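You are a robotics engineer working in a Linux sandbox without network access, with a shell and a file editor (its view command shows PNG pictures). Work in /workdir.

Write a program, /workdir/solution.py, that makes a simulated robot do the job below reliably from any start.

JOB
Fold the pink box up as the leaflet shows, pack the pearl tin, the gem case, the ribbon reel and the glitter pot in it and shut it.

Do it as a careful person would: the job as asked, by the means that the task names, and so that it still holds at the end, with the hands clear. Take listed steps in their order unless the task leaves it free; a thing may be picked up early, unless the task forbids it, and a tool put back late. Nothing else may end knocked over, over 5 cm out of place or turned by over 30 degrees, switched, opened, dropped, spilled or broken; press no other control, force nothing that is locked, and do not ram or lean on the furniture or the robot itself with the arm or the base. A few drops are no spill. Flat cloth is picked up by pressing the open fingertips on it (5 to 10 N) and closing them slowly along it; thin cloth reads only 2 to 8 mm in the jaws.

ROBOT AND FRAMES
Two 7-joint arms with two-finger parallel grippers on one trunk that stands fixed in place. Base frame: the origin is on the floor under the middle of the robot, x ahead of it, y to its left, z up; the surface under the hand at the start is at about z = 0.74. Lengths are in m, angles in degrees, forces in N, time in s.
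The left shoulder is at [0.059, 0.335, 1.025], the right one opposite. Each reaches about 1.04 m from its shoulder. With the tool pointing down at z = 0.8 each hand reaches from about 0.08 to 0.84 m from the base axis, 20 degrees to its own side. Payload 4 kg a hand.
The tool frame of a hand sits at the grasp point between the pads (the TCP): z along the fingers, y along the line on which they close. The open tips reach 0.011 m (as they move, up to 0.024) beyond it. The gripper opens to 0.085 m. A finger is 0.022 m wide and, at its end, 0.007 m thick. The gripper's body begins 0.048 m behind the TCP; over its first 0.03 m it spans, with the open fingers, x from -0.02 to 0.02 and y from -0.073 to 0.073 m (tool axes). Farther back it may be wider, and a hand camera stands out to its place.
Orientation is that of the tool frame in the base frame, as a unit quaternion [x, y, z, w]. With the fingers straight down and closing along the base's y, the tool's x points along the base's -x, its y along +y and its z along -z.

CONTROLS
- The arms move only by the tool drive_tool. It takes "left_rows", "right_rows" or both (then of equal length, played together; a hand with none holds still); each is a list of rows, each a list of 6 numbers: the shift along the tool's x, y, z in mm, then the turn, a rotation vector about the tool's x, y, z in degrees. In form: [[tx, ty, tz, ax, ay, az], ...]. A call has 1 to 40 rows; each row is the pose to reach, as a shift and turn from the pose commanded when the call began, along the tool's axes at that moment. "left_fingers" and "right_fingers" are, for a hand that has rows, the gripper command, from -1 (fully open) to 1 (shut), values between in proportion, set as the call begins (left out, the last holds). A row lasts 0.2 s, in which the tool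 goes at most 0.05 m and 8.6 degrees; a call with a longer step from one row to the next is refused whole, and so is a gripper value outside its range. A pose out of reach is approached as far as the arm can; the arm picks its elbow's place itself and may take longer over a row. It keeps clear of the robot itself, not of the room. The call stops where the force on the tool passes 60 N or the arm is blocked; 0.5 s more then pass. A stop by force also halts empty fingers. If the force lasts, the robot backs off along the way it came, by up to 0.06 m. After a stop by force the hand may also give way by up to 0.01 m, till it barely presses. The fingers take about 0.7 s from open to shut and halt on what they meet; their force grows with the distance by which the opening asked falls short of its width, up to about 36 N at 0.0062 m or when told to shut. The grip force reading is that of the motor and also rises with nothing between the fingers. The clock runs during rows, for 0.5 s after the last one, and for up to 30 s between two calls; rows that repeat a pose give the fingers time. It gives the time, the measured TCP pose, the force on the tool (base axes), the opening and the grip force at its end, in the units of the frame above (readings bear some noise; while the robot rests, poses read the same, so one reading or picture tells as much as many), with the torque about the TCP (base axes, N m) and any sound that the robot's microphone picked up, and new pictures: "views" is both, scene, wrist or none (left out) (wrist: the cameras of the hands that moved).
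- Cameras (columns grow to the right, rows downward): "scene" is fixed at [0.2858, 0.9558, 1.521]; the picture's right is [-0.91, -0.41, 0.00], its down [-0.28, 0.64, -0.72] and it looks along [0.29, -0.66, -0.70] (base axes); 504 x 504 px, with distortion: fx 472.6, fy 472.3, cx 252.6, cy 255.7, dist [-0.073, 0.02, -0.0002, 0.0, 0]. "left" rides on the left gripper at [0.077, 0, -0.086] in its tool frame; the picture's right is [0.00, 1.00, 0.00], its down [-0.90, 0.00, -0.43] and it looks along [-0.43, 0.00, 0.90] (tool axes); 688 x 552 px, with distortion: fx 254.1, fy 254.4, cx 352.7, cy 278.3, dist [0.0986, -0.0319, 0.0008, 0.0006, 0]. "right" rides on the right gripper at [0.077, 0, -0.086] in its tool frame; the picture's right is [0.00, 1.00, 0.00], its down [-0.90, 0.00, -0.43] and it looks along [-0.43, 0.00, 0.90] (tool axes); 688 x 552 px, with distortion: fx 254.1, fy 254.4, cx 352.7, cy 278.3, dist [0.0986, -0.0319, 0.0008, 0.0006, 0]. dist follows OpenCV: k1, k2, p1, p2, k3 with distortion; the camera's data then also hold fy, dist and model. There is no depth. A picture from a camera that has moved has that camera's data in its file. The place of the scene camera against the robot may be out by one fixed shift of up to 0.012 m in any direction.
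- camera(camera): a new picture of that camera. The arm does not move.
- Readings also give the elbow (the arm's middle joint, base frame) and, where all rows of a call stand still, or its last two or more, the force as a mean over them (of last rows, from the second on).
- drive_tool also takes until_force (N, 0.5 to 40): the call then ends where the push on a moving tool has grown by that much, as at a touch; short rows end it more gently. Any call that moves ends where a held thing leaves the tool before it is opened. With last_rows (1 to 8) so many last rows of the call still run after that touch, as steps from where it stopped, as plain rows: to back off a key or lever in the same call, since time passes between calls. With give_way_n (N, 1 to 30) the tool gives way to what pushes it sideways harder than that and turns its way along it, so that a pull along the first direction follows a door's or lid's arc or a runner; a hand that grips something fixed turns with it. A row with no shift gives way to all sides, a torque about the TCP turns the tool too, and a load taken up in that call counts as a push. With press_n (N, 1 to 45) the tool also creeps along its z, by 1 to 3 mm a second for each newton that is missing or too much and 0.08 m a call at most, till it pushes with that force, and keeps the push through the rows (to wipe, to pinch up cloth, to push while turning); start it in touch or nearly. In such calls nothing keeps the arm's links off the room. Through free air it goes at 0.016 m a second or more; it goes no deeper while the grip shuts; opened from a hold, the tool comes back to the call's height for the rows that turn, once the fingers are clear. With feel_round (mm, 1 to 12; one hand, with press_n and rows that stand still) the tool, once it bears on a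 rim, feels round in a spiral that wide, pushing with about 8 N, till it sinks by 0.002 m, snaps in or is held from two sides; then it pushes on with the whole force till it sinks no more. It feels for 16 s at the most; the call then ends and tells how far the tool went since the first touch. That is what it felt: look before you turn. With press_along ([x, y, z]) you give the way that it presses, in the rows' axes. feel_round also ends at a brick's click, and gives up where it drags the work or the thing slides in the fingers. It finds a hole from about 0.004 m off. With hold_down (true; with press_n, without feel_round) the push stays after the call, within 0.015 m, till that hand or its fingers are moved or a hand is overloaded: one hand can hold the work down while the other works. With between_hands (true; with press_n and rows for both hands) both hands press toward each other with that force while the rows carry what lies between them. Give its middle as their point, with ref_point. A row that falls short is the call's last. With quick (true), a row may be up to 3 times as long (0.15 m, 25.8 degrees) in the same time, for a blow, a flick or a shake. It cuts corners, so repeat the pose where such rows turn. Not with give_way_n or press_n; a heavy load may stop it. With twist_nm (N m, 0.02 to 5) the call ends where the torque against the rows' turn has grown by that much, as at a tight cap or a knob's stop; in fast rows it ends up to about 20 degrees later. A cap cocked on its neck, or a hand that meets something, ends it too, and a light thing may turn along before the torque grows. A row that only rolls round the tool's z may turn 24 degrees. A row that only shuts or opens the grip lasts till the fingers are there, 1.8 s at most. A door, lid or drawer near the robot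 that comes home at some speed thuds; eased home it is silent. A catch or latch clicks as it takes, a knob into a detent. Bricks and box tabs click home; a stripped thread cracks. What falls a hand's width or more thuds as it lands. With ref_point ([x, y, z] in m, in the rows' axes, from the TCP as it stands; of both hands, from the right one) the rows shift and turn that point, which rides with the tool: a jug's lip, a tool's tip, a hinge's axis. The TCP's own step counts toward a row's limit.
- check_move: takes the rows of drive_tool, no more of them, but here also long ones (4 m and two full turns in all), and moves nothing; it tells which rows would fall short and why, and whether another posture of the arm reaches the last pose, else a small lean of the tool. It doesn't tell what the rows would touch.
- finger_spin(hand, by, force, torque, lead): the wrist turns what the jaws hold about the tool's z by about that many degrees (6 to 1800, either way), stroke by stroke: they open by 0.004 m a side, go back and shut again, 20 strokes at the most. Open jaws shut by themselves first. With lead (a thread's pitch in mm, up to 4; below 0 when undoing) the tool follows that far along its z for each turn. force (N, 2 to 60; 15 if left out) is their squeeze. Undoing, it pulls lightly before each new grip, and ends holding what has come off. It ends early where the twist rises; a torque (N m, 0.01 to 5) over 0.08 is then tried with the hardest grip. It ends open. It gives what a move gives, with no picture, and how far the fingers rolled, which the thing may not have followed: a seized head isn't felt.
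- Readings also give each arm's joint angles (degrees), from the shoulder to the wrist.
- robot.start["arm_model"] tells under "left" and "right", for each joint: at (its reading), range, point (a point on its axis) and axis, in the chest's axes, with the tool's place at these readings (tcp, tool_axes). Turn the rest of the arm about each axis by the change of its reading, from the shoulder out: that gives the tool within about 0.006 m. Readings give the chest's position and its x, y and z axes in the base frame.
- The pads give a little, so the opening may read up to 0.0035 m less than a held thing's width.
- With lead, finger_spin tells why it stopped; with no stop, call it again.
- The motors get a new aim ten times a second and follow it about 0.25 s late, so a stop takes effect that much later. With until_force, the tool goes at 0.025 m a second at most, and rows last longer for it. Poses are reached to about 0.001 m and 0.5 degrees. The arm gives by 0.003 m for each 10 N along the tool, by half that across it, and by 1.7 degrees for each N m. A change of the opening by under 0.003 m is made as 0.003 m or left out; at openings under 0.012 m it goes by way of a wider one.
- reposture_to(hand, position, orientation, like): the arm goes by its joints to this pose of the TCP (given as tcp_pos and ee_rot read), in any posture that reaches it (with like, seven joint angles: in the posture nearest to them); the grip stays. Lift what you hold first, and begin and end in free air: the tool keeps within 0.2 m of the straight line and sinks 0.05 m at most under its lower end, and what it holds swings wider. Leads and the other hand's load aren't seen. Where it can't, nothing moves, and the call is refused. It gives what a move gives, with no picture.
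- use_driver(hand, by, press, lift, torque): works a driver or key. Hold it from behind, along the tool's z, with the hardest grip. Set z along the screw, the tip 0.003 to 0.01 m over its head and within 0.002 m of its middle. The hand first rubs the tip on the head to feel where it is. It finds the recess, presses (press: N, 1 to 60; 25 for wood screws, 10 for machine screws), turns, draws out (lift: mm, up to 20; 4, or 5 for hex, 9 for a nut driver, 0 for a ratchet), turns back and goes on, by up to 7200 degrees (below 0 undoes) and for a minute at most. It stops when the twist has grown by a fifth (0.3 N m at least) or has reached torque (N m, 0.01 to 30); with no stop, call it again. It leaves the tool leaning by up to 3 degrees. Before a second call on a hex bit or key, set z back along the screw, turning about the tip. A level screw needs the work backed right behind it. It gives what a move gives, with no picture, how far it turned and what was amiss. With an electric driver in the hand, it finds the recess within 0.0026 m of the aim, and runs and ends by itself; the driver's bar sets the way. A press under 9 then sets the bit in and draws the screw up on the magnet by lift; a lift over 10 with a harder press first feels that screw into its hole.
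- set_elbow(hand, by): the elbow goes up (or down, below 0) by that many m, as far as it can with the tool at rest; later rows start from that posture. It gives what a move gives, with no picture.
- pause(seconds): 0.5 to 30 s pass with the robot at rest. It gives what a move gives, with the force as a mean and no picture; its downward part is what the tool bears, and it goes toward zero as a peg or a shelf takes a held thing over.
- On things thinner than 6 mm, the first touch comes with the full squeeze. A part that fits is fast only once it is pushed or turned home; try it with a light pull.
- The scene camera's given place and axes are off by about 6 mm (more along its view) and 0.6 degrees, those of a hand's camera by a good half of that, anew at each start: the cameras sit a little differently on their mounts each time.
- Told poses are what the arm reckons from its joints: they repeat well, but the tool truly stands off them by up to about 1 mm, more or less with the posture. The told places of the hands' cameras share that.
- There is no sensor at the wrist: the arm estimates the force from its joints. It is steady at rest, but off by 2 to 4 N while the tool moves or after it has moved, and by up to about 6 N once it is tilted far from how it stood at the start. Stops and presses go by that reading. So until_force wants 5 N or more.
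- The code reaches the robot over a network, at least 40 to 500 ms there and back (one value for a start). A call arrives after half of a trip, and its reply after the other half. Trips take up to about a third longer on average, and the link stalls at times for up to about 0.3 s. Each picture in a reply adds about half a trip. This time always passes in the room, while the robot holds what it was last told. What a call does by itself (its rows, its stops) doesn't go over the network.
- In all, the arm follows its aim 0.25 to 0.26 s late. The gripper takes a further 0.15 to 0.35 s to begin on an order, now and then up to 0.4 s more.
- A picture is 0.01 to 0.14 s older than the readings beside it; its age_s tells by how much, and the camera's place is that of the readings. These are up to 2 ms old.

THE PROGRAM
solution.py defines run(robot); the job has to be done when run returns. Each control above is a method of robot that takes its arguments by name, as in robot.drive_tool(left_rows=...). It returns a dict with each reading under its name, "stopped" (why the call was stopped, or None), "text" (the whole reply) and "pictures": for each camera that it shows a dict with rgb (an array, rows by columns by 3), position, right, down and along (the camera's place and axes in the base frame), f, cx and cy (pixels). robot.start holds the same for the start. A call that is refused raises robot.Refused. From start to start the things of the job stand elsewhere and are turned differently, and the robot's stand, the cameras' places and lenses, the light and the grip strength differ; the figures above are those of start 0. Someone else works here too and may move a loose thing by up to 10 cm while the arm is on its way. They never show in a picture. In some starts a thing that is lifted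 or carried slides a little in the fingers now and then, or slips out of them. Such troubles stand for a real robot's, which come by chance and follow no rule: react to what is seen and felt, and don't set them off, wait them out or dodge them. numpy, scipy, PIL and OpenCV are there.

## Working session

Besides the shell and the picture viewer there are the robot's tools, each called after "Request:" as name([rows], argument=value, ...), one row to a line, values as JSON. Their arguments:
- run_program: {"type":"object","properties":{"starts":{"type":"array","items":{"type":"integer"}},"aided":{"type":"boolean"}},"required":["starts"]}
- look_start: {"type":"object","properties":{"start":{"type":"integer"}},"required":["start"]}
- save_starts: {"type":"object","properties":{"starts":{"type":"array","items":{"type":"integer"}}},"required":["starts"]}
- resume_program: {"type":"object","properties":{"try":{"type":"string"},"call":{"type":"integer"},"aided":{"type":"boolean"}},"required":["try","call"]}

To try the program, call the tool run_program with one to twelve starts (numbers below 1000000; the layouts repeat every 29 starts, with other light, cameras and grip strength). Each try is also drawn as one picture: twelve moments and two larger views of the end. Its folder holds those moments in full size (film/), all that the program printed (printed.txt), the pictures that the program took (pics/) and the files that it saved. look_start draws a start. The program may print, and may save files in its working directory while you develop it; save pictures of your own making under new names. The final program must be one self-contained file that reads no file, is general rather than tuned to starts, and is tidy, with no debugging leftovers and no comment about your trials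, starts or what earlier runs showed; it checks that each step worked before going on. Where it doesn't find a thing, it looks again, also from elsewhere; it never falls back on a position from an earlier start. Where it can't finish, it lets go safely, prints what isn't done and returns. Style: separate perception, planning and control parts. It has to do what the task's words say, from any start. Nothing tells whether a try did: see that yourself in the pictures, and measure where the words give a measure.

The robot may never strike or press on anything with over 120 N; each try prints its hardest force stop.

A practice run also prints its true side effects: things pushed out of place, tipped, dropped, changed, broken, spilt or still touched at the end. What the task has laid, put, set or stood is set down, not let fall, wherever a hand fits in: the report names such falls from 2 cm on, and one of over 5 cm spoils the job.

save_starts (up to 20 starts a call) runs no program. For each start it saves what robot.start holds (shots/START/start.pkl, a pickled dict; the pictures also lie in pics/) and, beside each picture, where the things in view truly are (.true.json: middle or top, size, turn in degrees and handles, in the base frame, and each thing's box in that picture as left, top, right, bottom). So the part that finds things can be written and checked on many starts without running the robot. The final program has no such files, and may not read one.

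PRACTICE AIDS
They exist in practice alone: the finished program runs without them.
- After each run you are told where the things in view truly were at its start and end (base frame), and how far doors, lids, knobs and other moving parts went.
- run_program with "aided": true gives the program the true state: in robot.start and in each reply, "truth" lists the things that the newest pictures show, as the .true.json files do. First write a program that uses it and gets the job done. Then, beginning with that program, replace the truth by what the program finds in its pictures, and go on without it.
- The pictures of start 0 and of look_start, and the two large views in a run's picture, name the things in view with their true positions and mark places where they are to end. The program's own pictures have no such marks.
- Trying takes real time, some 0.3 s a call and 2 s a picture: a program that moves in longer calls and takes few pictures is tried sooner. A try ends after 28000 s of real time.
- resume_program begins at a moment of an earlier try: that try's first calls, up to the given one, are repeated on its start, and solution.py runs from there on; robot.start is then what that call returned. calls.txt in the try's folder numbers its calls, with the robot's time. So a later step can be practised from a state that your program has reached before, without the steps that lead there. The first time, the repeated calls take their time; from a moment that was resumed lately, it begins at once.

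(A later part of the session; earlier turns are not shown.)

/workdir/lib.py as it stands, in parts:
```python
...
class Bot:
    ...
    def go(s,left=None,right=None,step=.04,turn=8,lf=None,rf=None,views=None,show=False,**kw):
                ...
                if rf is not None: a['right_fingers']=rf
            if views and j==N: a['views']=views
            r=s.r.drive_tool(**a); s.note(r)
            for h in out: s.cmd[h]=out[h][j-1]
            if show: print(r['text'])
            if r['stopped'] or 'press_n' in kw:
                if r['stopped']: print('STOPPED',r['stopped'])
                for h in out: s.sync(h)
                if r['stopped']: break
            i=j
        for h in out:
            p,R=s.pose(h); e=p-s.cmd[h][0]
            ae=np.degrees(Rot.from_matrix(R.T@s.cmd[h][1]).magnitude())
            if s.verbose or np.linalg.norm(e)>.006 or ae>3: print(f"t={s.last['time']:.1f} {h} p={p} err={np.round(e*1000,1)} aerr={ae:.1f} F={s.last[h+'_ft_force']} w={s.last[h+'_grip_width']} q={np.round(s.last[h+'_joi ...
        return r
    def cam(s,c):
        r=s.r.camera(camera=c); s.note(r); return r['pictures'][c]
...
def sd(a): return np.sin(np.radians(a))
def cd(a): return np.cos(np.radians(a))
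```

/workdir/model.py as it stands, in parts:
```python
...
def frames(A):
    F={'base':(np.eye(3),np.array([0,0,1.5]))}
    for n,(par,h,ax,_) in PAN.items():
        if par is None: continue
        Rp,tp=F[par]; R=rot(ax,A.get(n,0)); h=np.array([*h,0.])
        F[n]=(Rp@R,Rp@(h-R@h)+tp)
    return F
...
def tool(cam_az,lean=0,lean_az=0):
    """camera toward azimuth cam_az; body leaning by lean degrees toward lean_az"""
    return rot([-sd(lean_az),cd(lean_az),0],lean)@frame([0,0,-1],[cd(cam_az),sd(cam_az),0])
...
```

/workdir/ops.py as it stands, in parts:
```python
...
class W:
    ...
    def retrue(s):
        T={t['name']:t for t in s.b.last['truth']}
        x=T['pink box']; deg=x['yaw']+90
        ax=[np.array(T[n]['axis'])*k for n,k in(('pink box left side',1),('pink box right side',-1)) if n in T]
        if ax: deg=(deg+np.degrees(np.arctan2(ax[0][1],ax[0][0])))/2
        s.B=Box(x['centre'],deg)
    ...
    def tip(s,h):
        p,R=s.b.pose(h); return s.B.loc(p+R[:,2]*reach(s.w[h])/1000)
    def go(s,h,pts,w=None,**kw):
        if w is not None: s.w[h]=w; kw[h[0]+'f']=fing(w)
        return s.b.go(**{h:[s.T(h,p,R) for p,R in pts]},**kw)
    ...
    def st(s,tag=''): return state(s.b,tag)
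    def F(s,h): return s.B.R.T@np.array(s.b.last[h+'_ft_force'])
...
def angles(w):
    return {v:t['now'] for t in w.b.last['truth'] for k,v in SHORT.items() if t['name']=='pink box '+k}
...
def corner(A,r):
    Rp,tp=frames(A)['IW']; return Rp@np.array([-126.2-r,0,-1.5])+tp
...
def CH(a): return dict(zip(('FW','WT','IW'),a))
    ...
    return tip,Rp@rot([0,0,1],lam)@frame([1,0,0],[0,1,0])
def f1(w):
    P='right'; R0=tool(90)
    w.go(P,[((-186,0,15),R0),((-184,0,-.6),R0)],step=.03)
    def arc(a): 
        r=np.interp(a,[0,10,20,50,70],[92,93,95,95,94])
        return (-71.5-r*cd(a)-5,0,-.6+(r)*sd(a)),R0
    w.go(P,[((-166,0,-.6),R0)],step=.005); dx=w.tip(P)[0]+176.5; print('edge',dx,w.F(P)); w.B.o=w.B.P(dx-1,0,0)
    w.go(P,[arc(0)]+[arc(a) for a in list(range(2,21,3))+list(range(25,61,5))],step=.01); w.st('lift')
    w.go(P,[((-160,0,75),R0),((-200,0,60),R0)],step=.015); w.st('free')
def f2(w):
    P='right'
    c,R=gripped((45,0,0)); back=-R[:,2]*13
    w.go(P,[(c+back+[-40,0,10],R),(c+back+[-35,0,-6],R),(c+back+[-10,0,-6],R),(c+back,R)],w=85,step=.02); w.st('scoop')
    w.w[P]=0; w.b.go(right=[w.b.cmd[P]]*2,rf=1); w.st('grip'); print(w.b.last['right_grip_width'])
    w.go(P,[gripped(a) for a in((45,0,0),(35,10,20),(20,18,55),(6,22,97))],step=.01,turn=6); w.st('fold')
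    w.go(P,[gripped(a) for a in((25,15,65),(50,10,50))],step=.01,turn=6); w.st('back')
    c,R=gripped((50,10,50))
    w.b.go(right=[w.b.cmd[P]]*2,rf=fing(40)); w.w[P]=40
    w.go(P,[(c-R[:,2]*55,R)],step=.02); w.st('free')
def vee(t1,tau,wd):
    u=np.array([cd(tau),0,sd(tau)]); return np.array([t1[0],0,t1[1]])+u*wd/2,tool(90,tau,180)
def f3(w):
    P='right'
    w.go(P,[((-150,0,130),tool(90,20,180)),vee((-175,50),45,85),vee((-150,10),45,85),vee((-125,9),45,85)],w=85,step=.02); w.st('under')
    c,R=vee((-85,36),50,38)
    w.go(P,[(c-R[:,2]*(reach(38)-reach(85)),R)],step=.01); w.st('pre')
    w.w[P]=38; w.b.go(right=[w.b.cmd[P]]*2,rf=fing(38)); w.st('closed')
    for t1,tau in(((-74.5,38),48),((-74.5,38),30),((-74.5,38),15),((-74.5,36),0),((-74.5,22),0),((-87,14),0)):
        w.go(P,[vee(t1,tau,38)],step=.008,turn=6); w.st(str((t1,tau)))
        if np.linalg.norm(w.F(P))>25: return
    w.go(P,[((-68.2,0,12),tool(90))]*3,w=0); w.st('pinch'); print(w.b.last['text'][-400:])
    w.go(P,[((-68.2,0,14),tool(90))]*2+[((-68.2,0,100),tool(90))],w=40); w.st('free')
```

Request:
resume_program(try="022_start9", call=58, aided=true)

```text
start 9: the program ran to its end; ended at 329 s after 40 calls; force stops 0; side effects: kit box is still touched; picture: runs/023_start9/film.png
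truly, at the start (base frame, m): pink box middle [0.382, 0.194, 0.741], turned -94.0 degrees; pearl tin middle [0.371, -0.152, 0.754], turned 153.0 degrees; pink box inside top [0.383, 0.194, 0.743], turned -94.0 degrees; gem case middle [0.296, -0.114, 0.754], turned 153.0 degrees; ribbon reel middle [0.409, -0.078, 0.754], turned 153.0 degrees; glitter pot middle [0.335, -0.039, 0.754], turned 153.0 degrees; pink box back wall middle [0.477, 0.187, 0.741], turned to -0.0 degrees (shut 90.0, open 0.0); pink box left back ear middle [0.484, 0.298, 0.741], turned to 0.0 degrees (shut 90.0, open 0.0); pink box lid middle [0.567, 0.181, 0.741], turned to 0.0 degrees (shut 90.0, open 0.0); pink box left lid wing middle [0.577, 0.281, 0.741], turned to 0.0 degrees (shut 90.0, open 0.0); pink box left side middle [0.389, 0.304, 0.741], turned to 0.0 degrees (shut 90.0, open 0.0); pink box right back ear middle [0.469, 0.077, 0.741], turned to 0.0 degrees (shut 90.0, open 0.0); pink box right lid wing middle [0.564, 0.081, 0.741], turned to 0.0 degrees (shut 90.0, open 0.0); pink box lid flap middle [0.653, 0.175, 0.741], turned to 0.0 degrees (shut 90.0, open 0.0); pink box right side middle [0.374, 0.083, 0.741], turned to 0.0 degrees (shut 90.0, open 0.0); supplies tray middle [0.353, -0.096, 0.745], turned 153.0 degrees
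truly, at the end (base frame, m): pink box middle [0.466, 0.178, 0.741], turned -95.0 degrees; pearl tin middle [0.371, -0.152, 0.754], turned 153.0 degrees; pink box inside top [0.467, 0.178, 0.743], turned -95.0 degrees; gem case middle [0.296, -0.114, 0.754], turned 153.0 degrees; ribbon reel middle [0.409, -0.078, 0.754], turned 153.0 degrees; glitter pot middle [0.335, -0.039, 0.754], turned 153.0 degrees; pink box back wall middle [0.561, 0.17, 0.741], turned to 0.3 degrees (shut 90.0, open 0.0); pink box inner wall middle [0.316, 0.191, 0.743], turned to 0.9 degrees (shut 90.0, open 0.0); pink box wall top middle [0.343, 0.189, 0.742], turned to 0.8 degrees (shut 90.0, open 0.0); pink box left back ear middle [0.568, 0.26, 0.765], turned to -1.2 degrees (shut 90.0, open 0.0); pink box left side middle [0.473, 0.268, 0.765], turned to 80.7 degrees (shut 90.0, open 0.0); pink box front wall middle [0.37, 0.186, 0.742], turned to 0.2 degrees (shut 90.0, open 0.0); pink box right back ear middle [0.553, 0.079, 0.765], turned to 0.0 degrees (shut 90.0, open 0.0); pink box right side middle [0.458, 0.087, 0.765], turned to 78.5 degrees (shut 90.0, open 0.0); pink box left front ear middle [0.403, 0.245, 0.77], turned to 89.7 degrees (shut 90.0, open 0.0); pink box lid middle [0.651, 0.162, 0.742], turned to -0.3 degrees (shut 90.0, open 0.0)
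truly, parts that move: pink box back wall turns from 90 (shut) to 0 (open) degrees: -0 at the start, -0 to 0.3 on the way, 0.3 at the end; pink box left back ear turns from 90 (shut) to 0 (open) degrees: 0 at the start, -1.3 to 0 on the way, -1.2 at the end; pink box lid turns from 90 (shut) to 0 (open) degrees: 0 at the start, -0.3 to 0 on the way, -0.3 at the end; pink box left lid wing turns from 90 (shut) to 0 (open) degrees: 0 at the start, 0 to 0 on the way, 0 at the end; pink box left side turns from 90 (shut) to 0 (open) degrees: 0 at the start, 0 to 80.7 on the way, 80.7 at the end; pink box right back ear turns from 90 (shut) to 0 (open) degrees: 0 at the start, 0 to 0 on the way, 0 at the end; pink box right lid wing turns from 90 (shut) to 0 (open) degrees: 0 at the start, 0 to 0 on the way, 0 at the end; pink box lid flap turns from 90 (shut) to 0 (open) degrees: 0 at the start, 0 to 0 on the way, 0 at the end
F -8.3 -1.5 | 
t=277.7 right p=[0.2856 0.1951 0.7635] err=[-7.5  1.2  0.1] aerr=0.7 F=[-8.8, -1.2, 0.5] w=0.0 q=[ 49  58 -35  77  35  55  -5]
90 d8 n1 0 1 1 slip -2.6 x -174.3 F -8.7 0.5 | t=278.7 right p=[0.2878 0.1951 0.7777] err=[-6.3  1.3 -0.7] aerr=0.7 F=[-8.5, 0.1, -0.8] w=0.0 q=[ 48  57 -35  76  35  57  -5]
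up 5 4 4 slip -2.5 x -172.2 F -8.5 -0.8 | 1s 5 4 4 slip -2.6 x -171.8 F -8.2 -0.9 | 
t=283.0 right p=[0.2865 0.1955 0.7637] err=[-8.6  1.8  0.3] aerr=0.8 F=[-9.6, -0.5, -0.9] w=0.0 q=[ 49  58 -34  77  35  55  -5]
90 d10 n1 -0 1 1 slip -1.7 x -173.5 F -9.5 -0.9 | t=284.0 right p=[0.2884 0.1948 0.7774] err=[-7.7  1.2 -1. ] aerr=0.8 F=[-9.5, -0.7, -1.3] w=0.0 q=[ 48  57 -35  76  34  57  -4]
up 5 4 4 slip -1.6 x -171.6 F -9.4 -1.3 | 1s 5 4 4 slip -1.8 x -171.2 F -9.2 -1.6 | 
t=288.3 right p=[0.2871 0.1946 0.7636] err=[-6.   0.7  0.2] aerr=0.5 F=[-6.0, -2.6, -1.5] w=0.0 q=[ 48  59 -35  77  36  56  -6]
90 d8 n6 0 1 1 slip -2.3 x -172.7 F -5.8 -1.5 | up 6 4 3 slip -2.2 x -171.1 F -5.8 -2.4 | 1s 6 4 3 slip -2.1 x -171.0 F -5.8 -2.5 | 
t=294.6 right p=[0.288  0.195  0.7636] err=[-9.1  1.4  0.2] aerr=0.8 F=[-11.1, -3.1, 1.9] w=0.0 q=[ 48  59 -35  77  35  56  -5]
90 d12 n1 -0 1 1 slip -1.4 x -172.0 F -10.8 1.9 | t=295.6 right p=[0.2898 0.1949 0.7775] err=[-8.3  1.4 -0.9] aerr=0.9 F=[-9.6, -0.7, -1.5] w=0.0 q=[ 48  58 -35  76  34  57  -4]
up 4 5 4 slip -1.3 x -170.2 F -9.5 -1.5 | 1s 4 5 4 slip -1.3 x -169.9 F -9.4 -1.6 | 
180 d6 n1 0 1 1 slip -2.2 x -177.2 F -4.2 0.3 | up 6 3 3 slip -2.0 x -175.8 F -2.5 -1.6 | 1s 6 3 3 slip -2.0 x -175.7 F -2.5 -1.8 | 
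180 d8 n1 -0 1 1 slip -2.1 x -177.0 F -6.0 1.4 | up 6 3 3 slip -1.7 x -175.9 F -6.2 -2.4 | 1s 6 3 3 slip -1.7 x -175.8 F -6.2 -2.6 | 
t=312.9 right p=[0.2828 0.1952 0.7638] err=[-6.3  1.   0.4] aerr=0.7 F=[-7.8, -2.4, -0.6] w=0.0 q=[ 42  65 -53  77  54  64  74]
180 d10 n1 0 1 1 slip -2.0 x -177.1 F -7.6 -0.6 | up 5 4 3 slip -1.9 x -175.6 F -7.0 -1.0 | 1s 5 4 3 slip -1.9 x -175.5 F -7.2 -0.6 | 
180 d8 n6 0 1 1 slip -2.1 x -176.7 F -6.5 -1.6 | up 6 3 3 slip -1.9 x -175.8 F -4.0 0.0 | 1s 6 4 3 slip -2.0 x -175.6 F -4.2 0.0 | 
t=324.8 right p=[0.2832 0.1955 0.7635] err=[-7.9  1.4  0.1] aerr=0.8 F=[-9.4, -0.6, -0.5] w=0.0 q=[ 42  65 -52  77  52  63  74]
180 d12 n1 -0 1 1 slip -2.1 x -176.8 F -9.3 -0.5 | t=325.7 right p=[0.2846 0.1954 0.7773] err=[-7.5  1.4 -1.1] aerr=0.8 F=[-10.7, -0.7, -1.4] w=0.0 q=[ 41  64 -54  77  52  65  75]
up 5 4 4 slip -1.7 x -175.4 F -10.6 -1.4 | 1s 5 5 4 slip -1.7 x -175.2 F -8.9 -1.3 |
```

```bash
cd /workdir && head -c 700 runs/023_start9/printed.txt
```

```text
t=272.3 right p=[0.2843 0.1958 0.7635] err=[-6.8  1.7  0.1] aerr=0.7 F=[-8.5, -1.1, -0.4] w=0.0 q=[ 49  59 -35  77  36  56  -6]
90 d6 n1 -0 -0 0 slip -0.5 x -175.7 F -8.4 -0.4 | t=273.3 right p=[0.2863 0.1951 0.777 ] err=[-5.8  1.1 -1.4] aerr=0.6 F=[-8.9, -1.2, -1.6] w=0.0 q=[ 48  58 -36  77  35  57  -5]
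up 4 4 4 slip -0.4 x -173.6 F -8.8 -1.6 | 1s 4 4 4 slip -0.3 x -173.2 F -8.3 -1.5 | 
t=277.7 right p=[0.2856 0.1951 0.7635] err=[-7.5  1.2  0.1] aerr=0.7 F=[-8.8, -1.2, 0.5] w=0.0 q=[ 49  58 -35  77  35  55  -5]
90 d8 n1 0 1 1 slip -2.6 x -174.3 F -8.7 0.5 | t=278.7 right p=[0.2878 0.1951 0.7777] err=[-6.3  1.3 -0.7] aerr=0.7 F=[-8.5, 0.1, -0.8] w=0.0 q=[ 48  57 -35  76  35  57  -5]
up 5 4 4
```

```bash
cd /workdir && python - <<'EOF'
s=open('lib.py').read()
s=s.replace("if s.verbose or np.linalg.norm(e)>.006 or ae>3:","if 'short' in r['text']: print('SHORT',[l for l in r['text'].split(chr(10)) if 'short' in l])\n            if s.verbose or np.linalg.norm(e)>.02 or ae>3:")
open('lib.py','w').write(s)
s=open('ops.py').read()
a=s.index("def f1(w)"); b=s.index("def f2(w)")
s=s[:a]+'''def f1(w):
    P='right'; R0=tool(90)
    w.go(P,[((-186,0,15),R0),((-184,0,-.6),R0)],step=.03)
    def arc(a,r): return (-71.5-r*cd(a)-5,0,-.6+(r)*sd(a)),R0
    w.go(P,[((-167,0,-.6),R0)],step=.005); dx=w.tip(P)[0]+176.5; print('edge',dx,w.F(P)); w.B.o=w.B.P(dx,0,0)
    w.go(P,[arc(a,92) for a in(4,9,14,19)],step=.01); w.st('lift')
    w.go(P,[((-185,0,28),R0),((-186,0,-.6),R0)],step=.01); w.st('free')
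    w.go(P,[arc(0,93)]*2+[arc(a,93.5) for a in range(5,61,5)],step=.01); w.st('lift')
    w.go(P,[((-160,0,75),R0),((-200,0,60),R0)],step=.015); w.st('free')
'''+s[b:]
open('ops.py','w').write(s)
EOF
cat > solution.py <<'EOF'
import sys; sys.path.insert(0,'/workdir')
from ops import *
def run(robot):
    w=W(robot); w.retrue()
    f1(w)
    if angles(w)['FW']<8: return
    f2(w); f3(w); w.b.cam('right')
EOF
```

```text
(no output)
```

Request:
resume_program(try="022_start9", call=58, aided=true)

```text
start 9: the program ran to its end; ended at 283 s after 6 calls; force stops 0; side effects: kit box is still touched; picture: runs/024_start9/film.png
truly, at the start (base frame, m): pink box middle [0.382, 0.194, 0.741], turned -94.0 degrees; pearl tin middle [0.371, -0.152, 0.754], turned 153.0 degrees; pink box inside top [0.383, 0.194, 0.743], turned -94.0 degrees; gem case middle [0.296, -0.114, 0.754], turned 153.0 degrees; ribbon reel middle [0.409, -0.078, 0.754], turned 153.0 degrees; glitter pot middle [0.335, -0.039, 0.754], turned 153.0 degrees; pink box back wall middle [0.477, 0.187, 0.741], turned to -0.0 degrees (shut 90.0, open 0.0); pink box left back ear middle [0.484, 0.298, 0.741], turned to 0.0 degrees (shut 90.0, open 0.0); pink box lid middle [0.567, 0.181, 0.741], turned to 0.0 degrees (shut 90.0, open 0.0); pink box left lid wing middle [0.577, 0.281, 0.741], turned to 0.0 degrees (shut 90.0, open 0.0); pink box left side middle [0.389, 0.304, 0.741], turned to 0.0 degrees (shut 90.0, open 0.0); pink box right back ear middle [0.469, 0.077, 0.741], turned to 0.0 degrees (shut 90.0, open 0.0); pink box right lid wing middle [0.564, 0.081, 0.741], turned to 0.0 degrees (shut 90.0, open 0.0); pink box lid flap middle [0.653, 0.175, 0.741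], turned to 0.0 degrees (shut 90.0, open 0.0); pink box right side middle [0.374, 0.083, 0.741], turned to 0.0 degrees (shut 90.0, open 0.0); supplies tray middle [0.353, -0.096, 0.745], turned 153.0 degrees
truly, at the end (base frame, m): pink box middle [0.463, 0.179, 0.741], turned -95.0 degrees; pearl tin middle [0.371, -0.152, 0.754], turned 153.0 degrees; pink box inside top [0.465, 0.179, 0.743], turned -95.0 degrees; gem case middle [0.296, -0.114, 0.754], turned 153.0 degrees; ribbon reel middle [0.409, -0.078, 0.754], turned 153.0 degrees; glitter pot middle [0.335, -0.039, 0.754], turned 153.0 degrees; pink box back wall middle [0.558, 0.171, 0.742], turned to 0.4 degrees (shut 90.0, open 0.0); pink box left back ear middle [0.566, 0.261, 0.765], turned to -1.2 degrees (shut 90.0, open 0.0); pink box left side middle [0.471, 0.269, 0.765], turned to 80.7 degrees (shut 90.0, open 0.0); pink box inner wall middle [0.313, 0.192, 0.743], turned to -0.3 degrees (shut 90.0, open 0.0); pink box wall top middle [0.34, 0.189, 0.742], turned to -0.6 degrees (shut 90.0, open 0.0); pink box right back ear middle [0.55, 0.08, 0.765], turned to 0.0 degrees (shut 90.0, open 0.0); pink box right side middle [0.455, 0.088, 0.765], turned to 78.6 degrees (shut 90.0, open 0.0); pink box left front ear middle [0.4, 0.246, 0.77], turned to 89.7 degrees (shut 90.0, open 0.0); pink box front wall middle [0.368, 0.187, 0.742], turned to 1.0 degrees (shut 90.0, open 0.0); pink box lid middle [0.649, 0.163, 0.742], turned to -0.4 degrees (shut 90.0, open 0.0)
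truly, parts that move: pink box back wall turns from 90 (shut) to 0 (open) degrees: -0 at the start, -0 to 0.4 on the way, 0.4 at the end; pink box left back ear turns from 90 (shut) to 0 (open) degrees: 0 at the start, -1.3 to 0 on the way, -1.2 at the end; pink box lid turns from 90 (shut) to 0 (open) degrees: 0 at the start, -0.4 to 0 on the way, -0.4 at the end; pink box left lid wing turns from 90 (shut) to 0 (open) degrees: 0 at the start, 0 to 0 on the way, 0 at the end; pink box left side turns from 90 (shut) to 0 (open) degrees: 0 at the start, 0 to 80.7 on the way, 80.7 at the end; pink box right back ear turns from 90 (shut) to 0 (open) degrees: 0 at the start, 0 to 0 on the way, 0 at the end; pink box right lid wing turns from 90 (shut) to 0 (open) degrees: 0 at the start, 0 to 0 on the way, 0 at the end; pink box lid flap turns from 90 (shut) to 0 (open) degrees: 0 at the start, 0 to 0 on the way, 0 at the end
edge 1.9814464867980632 [-10.8031  -2.8113   0.9   ]
## lift FW=8 LS=81 RS=79 WT=10 IW=9 LFE=90 RFE=94 LBE=-1 ([0.463, 0.179], -5.0, 0) F [-1  4 33] [-9  0 -1]
## free LS=81 RS=79 LFE=90 RFE=94 LBE=-1 ([0.463, 0.179], -5.0, 0) F [-1  4 33] [ 0 -2  1]
## lift FW=1 LS=81 RS=79 WT=-1 LFE=90 RFE=94 LBE=-1 ([0.463, 0.179], -5.0, 0) F [-1  4 33] [ 0 -2 -2]
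## free FW=1 LS=81 RS=79 WT=-1 LFE=90 LBE=-1 ([0.463, 0.179], -5.0, 0) F [-1  4 33] [ 0 -2 -2]
```

```bash
cd /workdir && python - <<'EOF'
s=open('ops.py').read()
a=s.index("def f1(w)"); b=s.index("def f2(w)")
s=s[:a]+'''def rep(w,tag,P='right'):
    A=angles(w); Rp,tp=frames(A)['IW']; e=Rp@np.array([-171.5,0,-1.5])+tp; t=w.tip(P); F=w.F(P)
    print(f"{tag} {A.get('FW',0):.1f} {A.get('WT',0):.1f} {A.get('IW',0):.1f} slip {t[2]-e[2]:.1f} x {t[0]:.1f} F {F[0]:.1f} {F[2]:.1f}")
def f1(w):
    P='right'; R0=tool(90)
    w.go(P,[((-186,0,15),R0),((-184,0,-.6),R0)],step=.03)
    def arc(a,r): return (-71.5-r*cd(a)-5,0,-.6+(r)*sd(a)),R0
    w.go(P,[((-167,0,-.6),R0)],step=.005); dx=w.tip(P)[0]+176.5; print('edge',dx,w.F(P)); w.B.o=w.B.P(dx,0,0)
    w.go(P,[arc(a,93) for a in(4,9,14,19)],step=.01); rep(w,'lift')
    w.go(P,[arc(12,94),arc(5,96),((-180,0,6),R0),((-184,0,5),R0),((-184,0,-.6),R0)],step=.01); rep(w,'free')
    w.go(P,[arc(0,93)]*2); rep(w,'in')
    for a in range(15,61,15):
        w.go(P,[arc(b,94) for b in(a-10,a-5,a)],step=.01); rep(w,'lift')
    w.go(P,[((-150,0,70),R0),((-180,0,40),R0),((-200,0,40),R0)],step=.015); rep(w,'free')
'''+s[b:]
open('ops.py','w').write(s)
EOF
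```

```text
(no output)
```

Request:
resume_program(try="022_start9", call=58, aided=true)

```text
start 9: the program ran to its end; ended at 286 s after 10 calls; force stops 0; side effects: kit box is still touched; picture: runs/025_start9/film.png
truly, at the start (base frame, m): pink box middle [0.382, 0.194, 0.741], turned -94.0 degrees; pearl tin middle [0.371, -0.152, 0.754], turned 153.0 degrees; pink box inside top [0.383, 0.194, 0.743], turned -94.0 degrees; gem case middle [0.296, -0.114, 0.754], turned 153.0 degrees; ribbon reel middle [0.409, -0.078, 0.754], turned 153.0 degrees; glitter pot middle [0.335, -0.039, 0.754], turned 153.0 degrees; pink box back wall middle [0.477, 0.187, 0.741], turned to -0.0 degrees (shut 90.0, open 0.0); pink box left back ear middle [0.484, 0.298, 0.741], turned to 0.0 degrees (shut 90.0, open 0.0); pink box lid middle [0.567, 0.181, 0.741], turned to 0.0 degrees (shut 90.0, open 0.0); pink box left lid wing middle [0.577, 0.281, 0.741], turned to 0.0 degrees (shut 90.0, open 0.0); pink box left side middle [0.389, 0.304, 0.741], turned to 0.0 degrees (shut 90.0, open 0.0); pink box right back ear middle [0.469, 0.077, 0.741], turned to 0.0 degrees (shut 90.0, open 0.0); pink box right lid wing middle [0.564, 0.081, 0.741], turned to 0.0 degrees (shut 90.0, open 0.0); pink box lid flap middle [0.653, 0.175, 0.741], turned to 0.0 degrees (shut 90.0, open 0.0); pink box right side middle [0.374, 0.083, 0.741], turned to 0.0 degrees (shut 90.0, open 0.0); supplies tray middle [0.353, -0.096, 0.745], turned 153.0 degrees
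truly, at the end (base frame, m): pink box middle [0.463, 0.179, 0.741], turned -95.0 degrees; pearl tin middle [0.371, -0.152, 0.754], turned 153.0 degrees; pink box inside top [0.465, 0.179, 0.743], turned -95.0 degrees; gem case middle [0.296, -0.114, 0.754], turned 153.0 degrees; ribbon reel middle [0.409, -0.078, 0.754], turned 153.0 degrees; glitter pot middle [0.335, -0.039, 0.754], turned 153.0 degrees; pink box back wall middle [0.559, 0.17, 0.742], turned to 0.4 degrees (shut 90.0, open 0.0); pink box inner wall middle [0.314, 0.193, 0.742], turned to -0.6 degrees (shut 90.0, open 0.0); pink box left back ear middle [0.567, 0.261, 0.765], turned to -1.2 degrees (shut 90.0, open 0.0); pink box left side middle [0.472, 0.269, 0.765], turned to 80.7 degrees (shut 90.0, open 0.0); pink box wall top middle [0.341, 0.19, 0.742], turned to -0.7 degrees (shut 90.0, open 0.0); pink box right back ear middle [0.55, 0.08, 0.765], turned to 0.0 degrees (shut 90.0, open 0.0); pink box right side middle [0.455, 0.088, 0.765], turned to 78.6 degrees (shut 90.0, open 0.0); pink box front wall middle [0.368, 0.188, 0.742], turned to 1.1 degrees (shut 90.0, open 0.0); pink box left front ear middle [0.401, 0.247, 0.77], turned to 89.7 degrees (shut 90.0, open 0.0); pink box lid middle [0.649, 0.162, 0.742], turned to -0.4 degrees (shut 90.0, open 0.0)
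truly, parts that move: pink box back wall turns from 90 (shut) to 0 (open) degrees: -0 at the start, -0 to 0.4 on the way, 0.4 at the end; pink box left back ear turns from 90 (shut) to 0 (open) degrees: 0 at the start, -1.3 to 0 on the way, -1.2 at the end; pink box lid turns from 90 (shut) to 0 (open) degrees: 0 at the start, -0.4 to 0 on the way, -0.4 at the end; pink box left lid wing turns from 90 (shut) to 0 (open) degrees: 0 at the start, 0 to 0 on the way, 0 at the end; pink box left side turns from 90 (shut) to 0 (open) degrees: 0 at the start, 0 to 80.7 on the way, 80.7 at the end; pink box right back ear turns from 90 (shut) to 0 (open) degrees: 0 at the start, 0 to 0 on the way, 0 at the end; pink box right lid wing turns from 90 (shut) to 0 (open) degrees: 0 at the start, 0 to 0 on the way, 0 at the end; pink box lid flap turns from 90 (shut) to 0 (open) degrees: 0 at the start, 0 to 0 on the way, 0 at the end
edge 1.2588507797685793 [-8.7938 -1.6396 -0.3   ]
lift 9.3 8.9 8.1 slip -0.2 x -170.3 F -6.9 -1.1
free 0.9 1.3 1.3 slip -4.0 x -184.6 F 0.3 -1.2
in 0.5 1.4 1.4 slip -3.5 x -180.0 F -11.7 0.7
lift 7.1 9.4 8.8 slip -3.3 x -173.9 F -7.9 0.4
lift 1.1 -0.7 -0.6 slip 45.4 x -158.2 F 0.5 -0.4
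lift 1.1 -0.7 -0.6 slip 65.5 x -143.6 F 0.3 -2.2
lift 1.1 -0.7 -0.6 slip 80.6 x -123.9 F -0.4 -0.5
free 1.1 -0.7 -0.6 slip 39.0 x -200.3 F 0.9 -2.5
```

```bash
cd /workdir && python - <<'EOF'
s=open('ops.py').read()
a=s.index("def f1(w)"); b=s.index("def f2(w)")
s=s[:a]+'''def f1(w):
    P='right'; R0=tool(180)
    w.go(P,[((-192,0,15),R0),((-190,0,-.6),R0)],step=.03)
    def arc(a,r): return (-71.5-r*cd(a)-11,0,-.6+(r)*sd(a)),R0
    w.go(P,[((-173,0,-.6),R0)],step=.005); dx=w.tip(P)[0]+182.5; print('edge',dx,w.F(P)); w.B.o=w.B.P(dx,0,0)
    w.go(P,[arc(a,93) for a in(4,9,14,19)],step=.01); rep(w,'lift')
    w.go(P,[arc(12,94),arc(5,96),((-186,0,6),R0),((-190,0,5),R0),((-190,0,-.6),R0)],step=.01); rep(w,'free')
    w.go(P,[arc(0,93)]*2); rep(w,'in')
    for a in range(15,61,15):
        w.go(P,[arc(b,94) for b in(a-10,a-5,a)],step=.01); rep(w,'lift')
    w.go(P,[((-156,0,70),R0),((-186,0,40),R0),((-206,0,40),R0)],step=.015); rep(w,'free')
    w.go(P,[((-210,0,80),tool(90))])
'''+s[b:]
open('ops.py','w').write(s)
EOF
```

```text
(no output)
```

Request:
resume_program(try="022_start9", call=58, aided=true)

```text
start 9: the program crashed; ended at 291 s after 11 calls; force stops 0; side effects: kit box is still touched; picture: runs/026_start9/film.png
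truly, at the start (base frame, m): pink box middle [0.382, 0.194, 0.741], turned -94.0 degrees; pearl tin middle [0.371, -0.152, 0.754], turned 153.0 degrees; pink box inside top [0.383, 0.194, 0.743], turned -94.0 degrees; gem case middle [0.296, -0.114, 0.754], turned 153.0 degrees; ribbon reel middle [0.409, -0.078, 0.754], turned 153.0 degrees; glitter pot middle [0.335, -0.039, 0.754], turned 153.0 degrees; pink box back wall middle [0.477, 0.187, 0.741], turned to -0.0 degrees (shut 90.0, open 0.0); pink box left back ear middle [0.484, 0.298, 0.741], turned to 0.0 degrees (shut 90.0, open 0.0); pink box lid middle [0.567, 0.181, 0.741], turned to 0.0 degrees (shut 90.0, open 0.0); pink box left lid wing middle [0.577, 0.281, 0.741], turned to 0.0 degrees (shut 90.0, open 0.0); pink box left side middle [0.389, 0.304, 0.741], turned to 0.0 degrees (shut 90.0, open 0.0); pink box right back ear middle [0.469, 0.077, 0.741], turned to 0.0 degrees (shut 90.0, open 0.0); pink box right lid wing middle [0.564, 0.081, 0.741], turned to 0.0 degrees (shut 90.0, open 0.0); pink box lid flap middle [0.653, 0.175, 0.741], turned to 0.0 degrees (shut 90.0, open 0.0); pink box right side middle [0.374, 0.083, 0.741], turned to 0.0 degrees (shut 90.0, open 0.0); supplies tray middle [0.353, -0.096, 0.745], turned 153.0 degrees
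truly, at the end (base frame, m): pink box middle [0.463, 0.179, 0.741], turned -95.0 degrees; pearl tin middle [0.371, -0.152, 0.754], turned 153.0 degrees; pink box inside top [0.465, 0.179, 0.743], turned -95.0 degrees; gem case middle [0.296, -0.114, 0.754], turned 153.0 degrees; ribbon reel middle [0.409, -0.078, 0.754], turned 153.0 degrees; glitter pot middle [0.335, -0.039, 0.754], turned 153.0 degrees; pink box back wall middle [0.558, 0.171, 0.741], turned to 0.4 degrees (shut 90.0, open 0.0); pink box left back ear middle [0.566, 0.261, 0.765], turned to -1.2 degrees (shut 90.0, open 0.0); pink box left side middle [0.471, 0.269, 0.765], turned to 80.7 degrees (shut 90.0, open 0.0); pink box inner wall middle [0.318, 0.191, 0.769], turned to 0.7 degrees (shut 90.0, open 0.0); pink box right back ear middle [0.55, 0.08, 0.765], turned to 0.0 degrees (shut 90.0, open 0.0); pink box right side middle [0.455, 0.088, 0.765], turned to 78.6 degrees (shut 90.0, open 0.0); pink box wall top middle [0.343, 0.189, 0.759], turned to 0.5 degrees (shut 90.0, open 0.0); pink box left front ear middle [0.4, 0.246, 0.77], turned to 89.7 degrees (shut 90.0, open 0.0); pink box lid middle [0.649, 0.163, 0.742], turned to -0.3 degrees (shut 90.0, open 0.0); pink box right front ear middle [0.392, 0.122, 0.771], turned to 94.2 degrees (shut 90.0, open 0.0)
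truly, parts that move: pink box back wall turns from 90 (shut) to 0 (open) degrees: -0 at the start, -0 to 0.4 on the way, 0.4 at the end; pink box left back ear turns from 90 (shut) to 0 (open) degrees: 0 at the start, -1.3 to 0 on the way, -1.2 at the end; pink box lid turns from 90 (shut) to 0 (open) degrees: 0 at the start, -0.3 to 0 on the way, -0.3 at the end; pink box left lid wing turns from 90 (shut) to 0 (open) degrees: 0 at the start, 0 to 0 on the way, 0 at the end; pink box left side turns from 90 (shut) to 0 (open) degrees: 0 at the start, 0 to 80.7 on the way, 80.7 at the end; pink box right back ear turns from 90 (shut) to 0 (open) degrees: 0 at the start, 0 to 0 on the way, 0 at the end; pink box right lid wing turns from 90 (shut) to 0 (open) degrees: 0 at the start, 0 to 0 on the way, 0 at the end; pink box lid flap turns from 90 (shut) to 0 (open) degrees: 0 at the start, 0 to 0 on the way, 0 at the end
edge 1.816763021586695 [-9.1763 -0.6681 -0.3   ]
lift 9.2 8.7 7.8 slip -0.2 x -176.9 F -7.3 0.7
free 0.8 1.2 1.3 slip -4.0 x -190.2 F 0.6 -2.6
in 0.4 1.2 1.3 slip -3.0 x -181.1 F -6.1 0.4
lift 9.6 6.3 5.5 slip -2.7 x -177.3 F -5.7 -3.5
lift 19.8 10.6 9.4 slip -2.6 x -167.5 F -5.9 1.0
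lift 33.9 11.3 10.0 slip -2.6 x -152.1 F -5.4 1.9
lift 49.1 11.0 9.8 slip -3.8 x -131.6 F -3.9 2.9
free 20.0 0.5 0.7 slip 4.7 x -206.1 F 0.9 -0.9
Traceback (most recent call last):
  File "solution.py", line 6, in run
    if angles(w)['FW']<8: return
       ~~~~~~~~~^^^^^^
KeyError: 'FW'
```

```bash
cd /workdir && tail -2 runs/026_start9/calls.txt; cat > solution.py <<'EOF'
import sys; sys.path.insert(0,'/workdir')
from ops import *
def run(robot):
    w=W(robot); w.retrue()
    f2(w); f3(w); w.b.cam('right')
EOF
```

```text
68 287.4 s drive_tool
69 290.7 s drive_tool
```

Request:
resume_program(try="026_start9", call=69, aided=true)

```text
start 9: the program ran to its end; ended at 329 s after 18 calls; force stops 0; side effects: kit box is still touched; picture: runs/027_start9/film.png
truly, at the start (base frame, m): pink box middle [0.382, 0.194, 0.741], turned -94.0 degrees; pearl tin middle [0.371, -0.152, 0.754], turned 153.0 degrees; pink box inside top [0.383, 0.194, 0.743], turned -94.0 degrees; gem case middle [0.296, -0.114, 0.754], turned 153.0 degrees; ribbon reel middle [0.409, -0.078, 0.754], turned 153.0 degrees; glitter pot middle [0.335, -0.039, 0.754], turned 153.0 degrees; pink box back wall middle [0.477, 0.187, 0.741], turned to -0.0 degrees (shut 90.0, open 0.0); pink box left back ear middle [0.484, 0.298, 0.741], turned to 0.0 degrees (shut 90.0, open 0.0); pink box lid middle [0.567, 0.181, 0.741], turned to 0.0 degrees (shut 90.0, open 0.0); pink box left lid wing middle [0.577, 0.281, 0.741], turned to 0.0 degrees (shut 90.0, open 0.0); pink box left side middle [0.389, 0.304, 0.741], turned to 0.0 degrees (shut 90.0, open 0.0); pink box right back ear middle [0.469, 0.077, 0.741], turned to 0.0 degrees (shut 90.0, open 0.0);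 pink box right lid wing middle [0.564, 0.081, 0.741], turned to 0.0 degrees (shut 90.0, open 0.0); pink box lid flap middle [0.653, 0.175, 0.741], turned to 0.0 degrees (shut 90.0, open 0.0); pink box right side middle [0.374, 0.083, 0.741], turned to 0.0 degrees (shut 90.0, open 0.0); supplies tray middle [0.353, -0.096, 0.745], turned 153.0 degrees
truly, at the end (base frame, m): pink box middle [0.464, 0.178, 0.741], turned -95.0 degrees; pearl tin middle [0.371, -0.152, 0.754], turned 153.0 degrees; pink box inside top [0.466, 0.178, 0.743], turned -95.0 degrees; gem case middle [0.296, -0.114, 0.754], turned 153.0 degrees; ribbon reel middle [0.409, -0.078, 0.754], turned 153.0 degrees; glitter pot middle [0.335, -0.039, 0.754], turned 153.0 degrees; pink box back wall middle [0.559, 0.17, 0.742], turned to 0.5 degrees (shut 90.0, open 0.0); pink box inner wall middle [0.358, 0.186, 0.807], turned to 41.2 degrees (shut 90.0, open 0.0); pink box left back ear middle [0.566, 0.261, 0.765], turned to -1.2 degrees (shut 90.0, open 0.0); pink box left side middle [0.471, 0.268, 0.765], turned to 80.4 degrees (shut 90.0, open 0.0); pink box wall top middle [0.359, 0.186, 0.781], turned to 1.4 degrees (shut 90.0, open 0.0); pink box front wall middle [0.377, 0.185, 0.76], turned to 49.7 degrees (shut 90.0, open 0.0); pink box left front ear middle [0.401, 0.245, 0.77], turned to 89.7 degrees (shut 90.0, open 0.0); pink box right front ear middle [0.393, 0.121, 0.771], turned to 94.2 degrees (shut 90.0, open 0.0); pink box right back ear middle [0.551, 0.079, 0.765], turned to 0.0 degrees (shut 90.0, open 0.0); pink box right side middle [0.457, 0.087, 0.765], turned to 78.5 degrees (shut 90.0, open 0.0)
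truly, parts that move: pink box back wall turns from 90 (shut) to 0 (open) degrees: -0 at the start, -0 to 0.5 on the way, 0.5 at the end; pink box left back ear turns from 90 (shut) to 0 (open) degrees: 0 at the start, -1.3 to 0 on the way, -1.2 at the end; pink box lid turns from 90 (shut) to 0 (open) degrees: 0 at the start, -0.3 to 0 on the way, -0.3 at the end; pink box left lid wing turns from 90 (shut) to 0 (open) degrees: 0 at the start, 0 to 0 on the way, 0 at the end; pink box left side turns from 90 (shut) to 0 (open) degrees: 0 at the start, 0 to 80.7 on the way, 80.4 at the end; pink box right back ear turns from 90 (shut) to 0 (open) degrees: 0 at the start, 0 to 0 on the way, 0 at the end; pink box right lid wing turns from 90 (shut) to 0 (open) degrees: 0 at the start, 0 to 0 on the way, 0 at the end; pink box lid flap turns from 90 (shut) to 0 (open) degrees: 0 at the start, 0 to 0 on the way, 0 at the end
## scoop FW=20 LS=81 RS=79 IW=1 LFE=90 RFE=94 LBE=-1 ([0.463, 0.179], -5.0, 0) F [-2  4 36] [-2  0  0]
## grip FW=44 LS=81 RS=79 WT=1 LFE=90 RFE=94 LBE=-1 ([0.463, 0.179], -5.0, 0) F [-2  4 35] [-1  1  0]
0.0029
## fold FW=8 LS=81 RS=79 WT=10 IW=106 LFE=90 RFE=94 LBE=-1 ([0.463, 0.178], -5.0, 0) F [-2  4 35] [0 1 2]
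## back FW=49 LS=81 RS=79 WT=4 IW=57 LFE=90 RFE=94 LBE=-1 ([0.463, 0.178], -5.0, 0) F [-2  3 35] [-3  1  0]
## free FW=22 LS=81 RS=79 WT=1 IW=53 LFE=90 RFE=94 LBE=-1 ([0.463, 0.178], -5.0, 0) F [-1  3 35] [ 0 -1 -1]
## under FW=22 LS=81 RS=79 WT=1 IW=53 LFE=90 RFE=94 LBE=-1 ([0.463, 0.178], -5.0, 0) F [-1  3 35] [-1 -1 -2]
## pre FW=34 LS=81 RS=79 WT=1 IW=53 LFE=90 RFE=94 LBE=-1 ([0.463, 0.178], -5.0, 0) F [-1  3 35] [-3 -1 -3]
## closed FW=62 LS=81 RS=79 WT=-5 IW=33 LFE=90 RFE=94 LBE=-1 ([0.464, 0.178], -5.0, 0) F [-1  3 35] [-6  0 -1]
## ((-74.5, 38), 48) FW=78 LS=81 RS=79 WT=-7 IW=18 LFE=90 RFE=94 LBE=-1 ([0.464, 0.178], -5.0, 0) F [ 0  3 34] [-6 -3  2]
## ((-74.5, 38), 30) FW=81 LS=81 RS=79 WT=-4 IW=31 LFE=90 RFE=94 LBE=-1 ([0.464, 0.178], -5.0, 0) F [ 0  3 34] [-5 -1  2]
STOPPED stopped in row 3 (right hand): the held thing left the tool; the commanded pose is now the measured one
## ((-74.5, 38), 15) FW=84 LS=81 RS=79 WT=-1 IW=38 LFE=90 RFE=94 LBE=-1 ([0.464, 0.178], -5.0, 0) F [ 0  3 35] [-2 -3  0]
## ((-74.5, 36), 0) FW=87 LS=81 RS=79 IW=38 LFE=90 RFE=94 LBE=-1 ([0.464, 0.178], -5.0, 0) F [-1  3 35] [-3 -1  0]
## ((-74.5, 22), 0) FW=86 LS=81 RS=79 IW=39 LFE=90 RFE=94 LBE=-1 ([0.464, 0.178], -5.0, 0) F [ 0  3 34] [-3 -1  3]
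## ((-87, 14), 0) FW=72 LS=81 RS=78 WT=1 IW=54 LFE=90 RFE=94 LBE=-1 ([0.464, 0.178], -5.0, 0) F [ 0  3 34] [-5 -2  9]
## pinch FW=91 LS=80 RS=78 WT=-6 IW=10 LFE=97 RFE=96 LBE=-1 ([0.464, 0.178], -5.0, 0) F [ 0  3 33] [-8 -9 23]
 force: [-8.01, -9.27, 24.78]
right_ft_torque: [0.48, 0.19, -0.06]
right_grip_width: 0.0031
right_grasp_force: 27.6
right_joint angles: [37.1, 64.5, -48.0, 64.6, 45.6, 68.7, 2.0]
right_elbow: [0.366, -0.108, 1.2101]
right joints allow a turn about the tool's z of: [230.0, -180.0]
chest position: [-0.001, -0.0006, 1.0249]
chest axes: [[1.0, 0.0, 0.0011], [0.0, 1.0, 0.0005], [-0.0011, -0.0005, 1.0]]
## free FW=50 LS=80 RS=78 WT=1 IW=41 LFE=90 RFE=94 LBE=-1 ([0.464, 0.178], -5.0, 0) F [-1  2 35] [ 0 -2 -1]
```

```bash
cd /workdir && sed -n 70,78p runs/027_start9/calls.txt; python - <<'EOF'
s=open('lib.py').read()
s=s.replace("""                if r['stopped']: break
            i=j""","""                if r['stopped'] and 'held thing' in r['stopped']:
                    import re
                    j=i+max(0,int(re.search(r'row (\\d+)',r['stopped']).group(1))-2); lf=rf=None
                elif r['stopped']: break
            i=j""")
open('lib.py','w').write(s)
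s=open('ops.py').read()
a=s.index("def f3(w)")
s=s[:a]+'''def f3(w):
    P='right'; wd=36; tau=48
    u=np.array([cd(tau),0,sd(tau)]); R=tool(90,tau,180)
    path=[(corner(CH((a,2,60)),24)-u*wd/2,R) for a in(20,35,50,65,78)]
    print(np.round([p for p,_ in path]))
    w.go(P,[((-170,0,130),tool(90,20,180)),((-175,0,40),R)],w=wd,step=.03)
    w.go(P,path,step=.01); w.st('up')
    for t1,tau in(((-73.5,42),48),((-73.5,42),30),((-73.5,42),15),((-73.5,38),0),((-73.5,24),0),((-86,14),0)):
        w.go(P,[vee(t1,tau,wd)],step=.008,turn=6); w.st(str((t1,tau)))
        if np.linalg.norm(w.F(P))>25: return
    w.go(P,[((-68.2,0,12),tool(90))]*3,w=0); w.st('pinch'); print(w.b.last['text'][:200],w.b.last['right_grip_width'],[k for k in w.b.last if 'sound' in k])
    w.go(P,[((-68.2,0,14),tool(90))]*2+[((-68.2,0,100),tool(90))],w=40); w.st('free')
'''
open('ops.py','w').write(s)
EOF
cat > solution.py <<'EOF'
import sys; sys.path.insert(0,'/workdir')
from ops import *
def run(robot):
    w=W(robot); w.retrue()
    f3(w); w.b.cam('right')
EOF
```

```text
70 294.0 s drive_tool
71 296.3 s drive_tool
72 300.6 s drive_tool
73 302.9 s drive_tool
74 304.7 s drive_tool
75 306.1 s drive_tool
76 309.9 s drive_tool
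77 312.0 s drive_tool
78 314.6 s drive_tool
```

Request:
resume_program(try="027_start9", call=75, aided=true)

```text
start 9: the program ran to its end; ended at 329 s after 12 calls; force stops 0; side effects: kit box is still touched; picture: runs/028_start9/film.png
truly, at the start (base frame, m): pink box middle [0.382, 0.194, 0.741], turned -94.0 degrees; pearl tin middle [0.371, -0.152, 0.754], turned 153.0 degrees; pink box inside top [0.383, 0.194, 0.743], turned -94.0 degrees; gem case middle [0.296, -0.114, 0.754], turned 153.0 degrees; ribbon reel middle [0.409, -0.078, 0.754], turned 153.0 degrees; glitter pot middle [0.335, -0.039, 0.754], turned 153.0 degrees; pink box back wall middle [0.477, 0.187, 0.741], turned to -0.0 degrees (shut 90.0, open 0.0); pink box left back ear middle [0.484, 0.298, 0.741], turned to 0.0 degrees (shut 90.0, open 0.0); pink box lid middle [0.567, 0.181, 0.741], turned to 0.0 degrees (shut 90.0, open 0.0); pink box left lid wing middle [0.577, 0.281, 0.741], turned to 0.0 degrees (shut 90.0, open 0.0); pink box left side middle [0.389, 0.304, 0.741], turned to 0.0 degrees (shut 90.0, open 0.0); pink box right back ear middle [0.469, 0.077, 0.741], turned to 0.0 degrees (shut 90.0, open 0.0); pink box right lid wing middle [0.564, 0.081, 0.741], turned to 0.0 degrees (shut 90.0, open 0.0); pink box lid flap middle [0.653, 0.175, 0.741], turned to 0.0 degrees (shut 90.0, open 0.0); pink box right side middle [0.374, 0.083, 0.741], turned to 0.0 degrees (shut 90.0, open 0.0); supplies tray middle [0.353, -0.096, 0.745], turned 153.0 degrees
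truly, at the end (base frame, m): pink box middle [0.464, 0.178, 0.741], turned -95.0 degrees; pearl tin middle [0.371, -0.152, 0.754], turned 153.0 degrees; pink box inside top [0.465, 0.178, 0.743], turned -95.0 degrees; gem case middle [0.296, -0.114, 0.754], turned 153.0 degrees; ribbon reel middle [0.409, -0.078, 0.754], turned 153.0 degrees; glitter pot middle [0.335, -0.039, 0.754], turned 153.0 degrees; pink box back wall middle [0.559, 0.17, 0.742], turned to 0.4 degrees (shut 90.0, open 0.0); pink box left back ear middle [0.566, 0.261, 0.765], turned to -1.2 degrees (shut 90.0, open 0.0); pink box inner wall middle [0.347, 0.188, 0.791], turned to 66.5 degrees (shut 90.0, open 0.0); pink box left side middle [0.471, 0.268, 0.765], turned to 80.8 degrees (shut 90.0, open 0.0); pink box wall top middle [0.347, 0.188, 0.766], turned to 0.8 degrees (shut 90.0, open 0.0); pink box left front ear middle [0.401, 0.245, 0.77], turned to 89.8 degrees (shut 90.0, open 0.0); pink box right front ear middle [0.393, 0.121, 0.771], turned to 94.4 degrees (shut 90.0, open 0.0); pink box front wall middle [0.371, 0.186, 0.753], turned to 28.2 degrees (shut 90.0, open 0.0); pink box right back ear middle [0.551, 0.079, 0.765], turned to 0.0 degrees (shut 90.0, open 0.0); pink box right side middle [0.456, 0.087, 0.765], turned to 78.8 degrees (shut 90.0, open 0.0)
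truly, parts that move: pink box back wall turns from 90 (shut) to 0 (open) degrees: -0 at the start, -0 to 0.4 on the way, 0.4 at the end; pink box left back ear turns from 90 (shut) to 0 (open) degrees: 0 at the start, -1.2 to 0 on the way, -1.2 at the end; pink box lid turns from 90 (shut) to 0 (open) degrees: 0 at the start, -0.4 to 0 on the way, -0.4 at the end; pink box left lid wing turns from 90 (shut) to 0 (open) degrees: 0 at the start, 0 to 0 on the way, 0 at the end; pink box left side turns from 90 (shut) to 0 (open) degrees: 0 at the start, 0 to 89.8 on the way, 80.8 at the end; pink box right back ear turns from 90 (shut) to 0 (open) degrees: 0 at the start, 0 to 0 on the way, 0 at the end; pink box right lid wing turns from 90 (shut) to 0 (open) degrees: 0 at the start, 0 to 0 on the way, 0 at the end; pink box lid flap turns from 90 (shut) to 0 (open) degrees: 0 at the start, 0 to 0 on the way, 0 at the end
ow 10: the arm would meet the other arm; short by 0.02 m and 6.0 degrees)']
t=309.6 right p=[0.2751 0.1934 0.8141] err=[ 3.5 -0.6 18.8] aerr=5.5 F=[0.2, -0.7, 0.8] w=0.0359 q=[ 73  57 -29  85  71  75 -49]
t=312.9 right p=[0.3725 0.1855 0.8239] err=[ 3.5 -0.4 10.3] aerr=5.8 F=[-3.5, -2.5, 0.9] w=0.0359 q=[ 64  56 -27  85  74  68 -41]
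## up FW=43 LS=81 RS=79 WT=8 IW=97 LFE=90 RFE=94 LBE=-1 ([0.463, 0.178], -5.0, 0) F [-1  3 35] [-4 -2  1]
t=314.2 right p=[0.3868 0.1845 0.8226] err=[ 2.  -0.  11.9] aerr=5.8 F=[-4.6, -1.1, 4.7] w=0.0369 q=[ 63  56 -26  84  75  67 -40]
## ((-73.5, 42), 48) FW=60 LS=82 RS=80 WT=10 IW=103 LFE=102 RFE=108 LBE=-1 ([0.463, 0.178], -5.0, 0) F [-1  3 35] [-5 -1  5]
t=315.6 right p=[0.3978 0.1838 0.8211] err=[ 3.9  0.  10.3] aerr=5.6 F=[-2.4, -0.3, 4.2] w=0.0369 q=[ 49  56 -37  78  62  64 -21]
## ((-73.5, 42), 30) FW=58 LS=82 RS=80 WT=10 IW=103 LFE=98 RFE=104 LBE=-1 ([0.464, 0.178], -5.0, 0) F [-1  3 35] [-2  0  4]
t=317.0 right p=[0.4051 0.1833 0.8195] err=[ 3.9  0.1 10.7] aerr=5.7 F=[-3.7, -2.6, 6.0] w=0.0364 q=[ 40  59 -44  69  51  68  -4]
## ((-73.5, 42), 15) FW=53 LS=82 RS=80 WT=10 IW=104 LFE=93 RFE=98 LBE=-1 ([0.464, 0.178], -5.0, 0) F [-1  3 35] [-4 -3  6]
t=318.4 right p=[0.4099 0.1831 0.8137] err=[ 2.2  0.5 12.8] aerr=5.8 F=[-3.0, -3.7, 9.2] w=0.0369 q=[ 35  66 -51  57  41  75  10]
## ((-73.5, 38), 0) FW=51 LS=82 RS=80 WT=10 IW=104 LFE=90 RFE=96 LBE=-1 ([0.464, 0.178], -5.0, 0) F [-1  3 35] [-3 -4  9]
t=319.6 right p=[0.4097 0.1829 0.8085] err=[ 2.   0.3 21.6] aerr=6.2 F=[-4.9, -6.6, 23.0] w=0.038 q=[ 35  67 -50  57  41  75  10]
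## ((-73.5, 24), 0) FW=49 LS=90 RS=89 WT=10 IW=112 LFE=91 RFE=99 LBE=-1 ([0.464, 0.178], -5.0, 0) F [-1  3 34] [-5 -7 23]
t=321.4 right p=[0.3946 0.1854 0.7884] err=[-0.6  1.7 11.5] aerr=5.7 F=[-5.1, 0.0, 7.0] w=0.0421 q=[ 35  67 -51  60  43  72   7]
## ((-86, 14), 0) FW=56 LS=89 RS=88 WT=9 IW=112 LFE=111 RFE=120 LBE=-1 ([0.464, 0.178], -5.0, 0) F [-1  3 34] [-5  0  7]
STOPPED stopped in row 1 (right hand): the held thing left the tool; the commanded pose is now the measured one
## pinch FW=50 LS=88 RS=87 WT=9 IW=114 LFE=101 RFE=110 LBE=-1 ([0.464, 0.178], -5.0, 0) F [-1  3 35] [-1 -2  6]
time: 324.7
left_tcp_pos: [0.5154, 0.1935, 0.7672]
left_ee_rot: [0.972, -0.043, -0.164, 0.164]
left_ft_force: [-0.6, 2.8, 34.6]
left_mean force: [-0.65, 2.83, 34.7]
left_still pressing with: 35
left_f 0.0351 []
## free FW=28 LS=81 RS=79 WT=1 IW=66 LFE=90 RFE=94 LBE=-1 ([0.464, 0.178], -5.0, 0) F [-1  3 35] [ 0 -2 -1]
```

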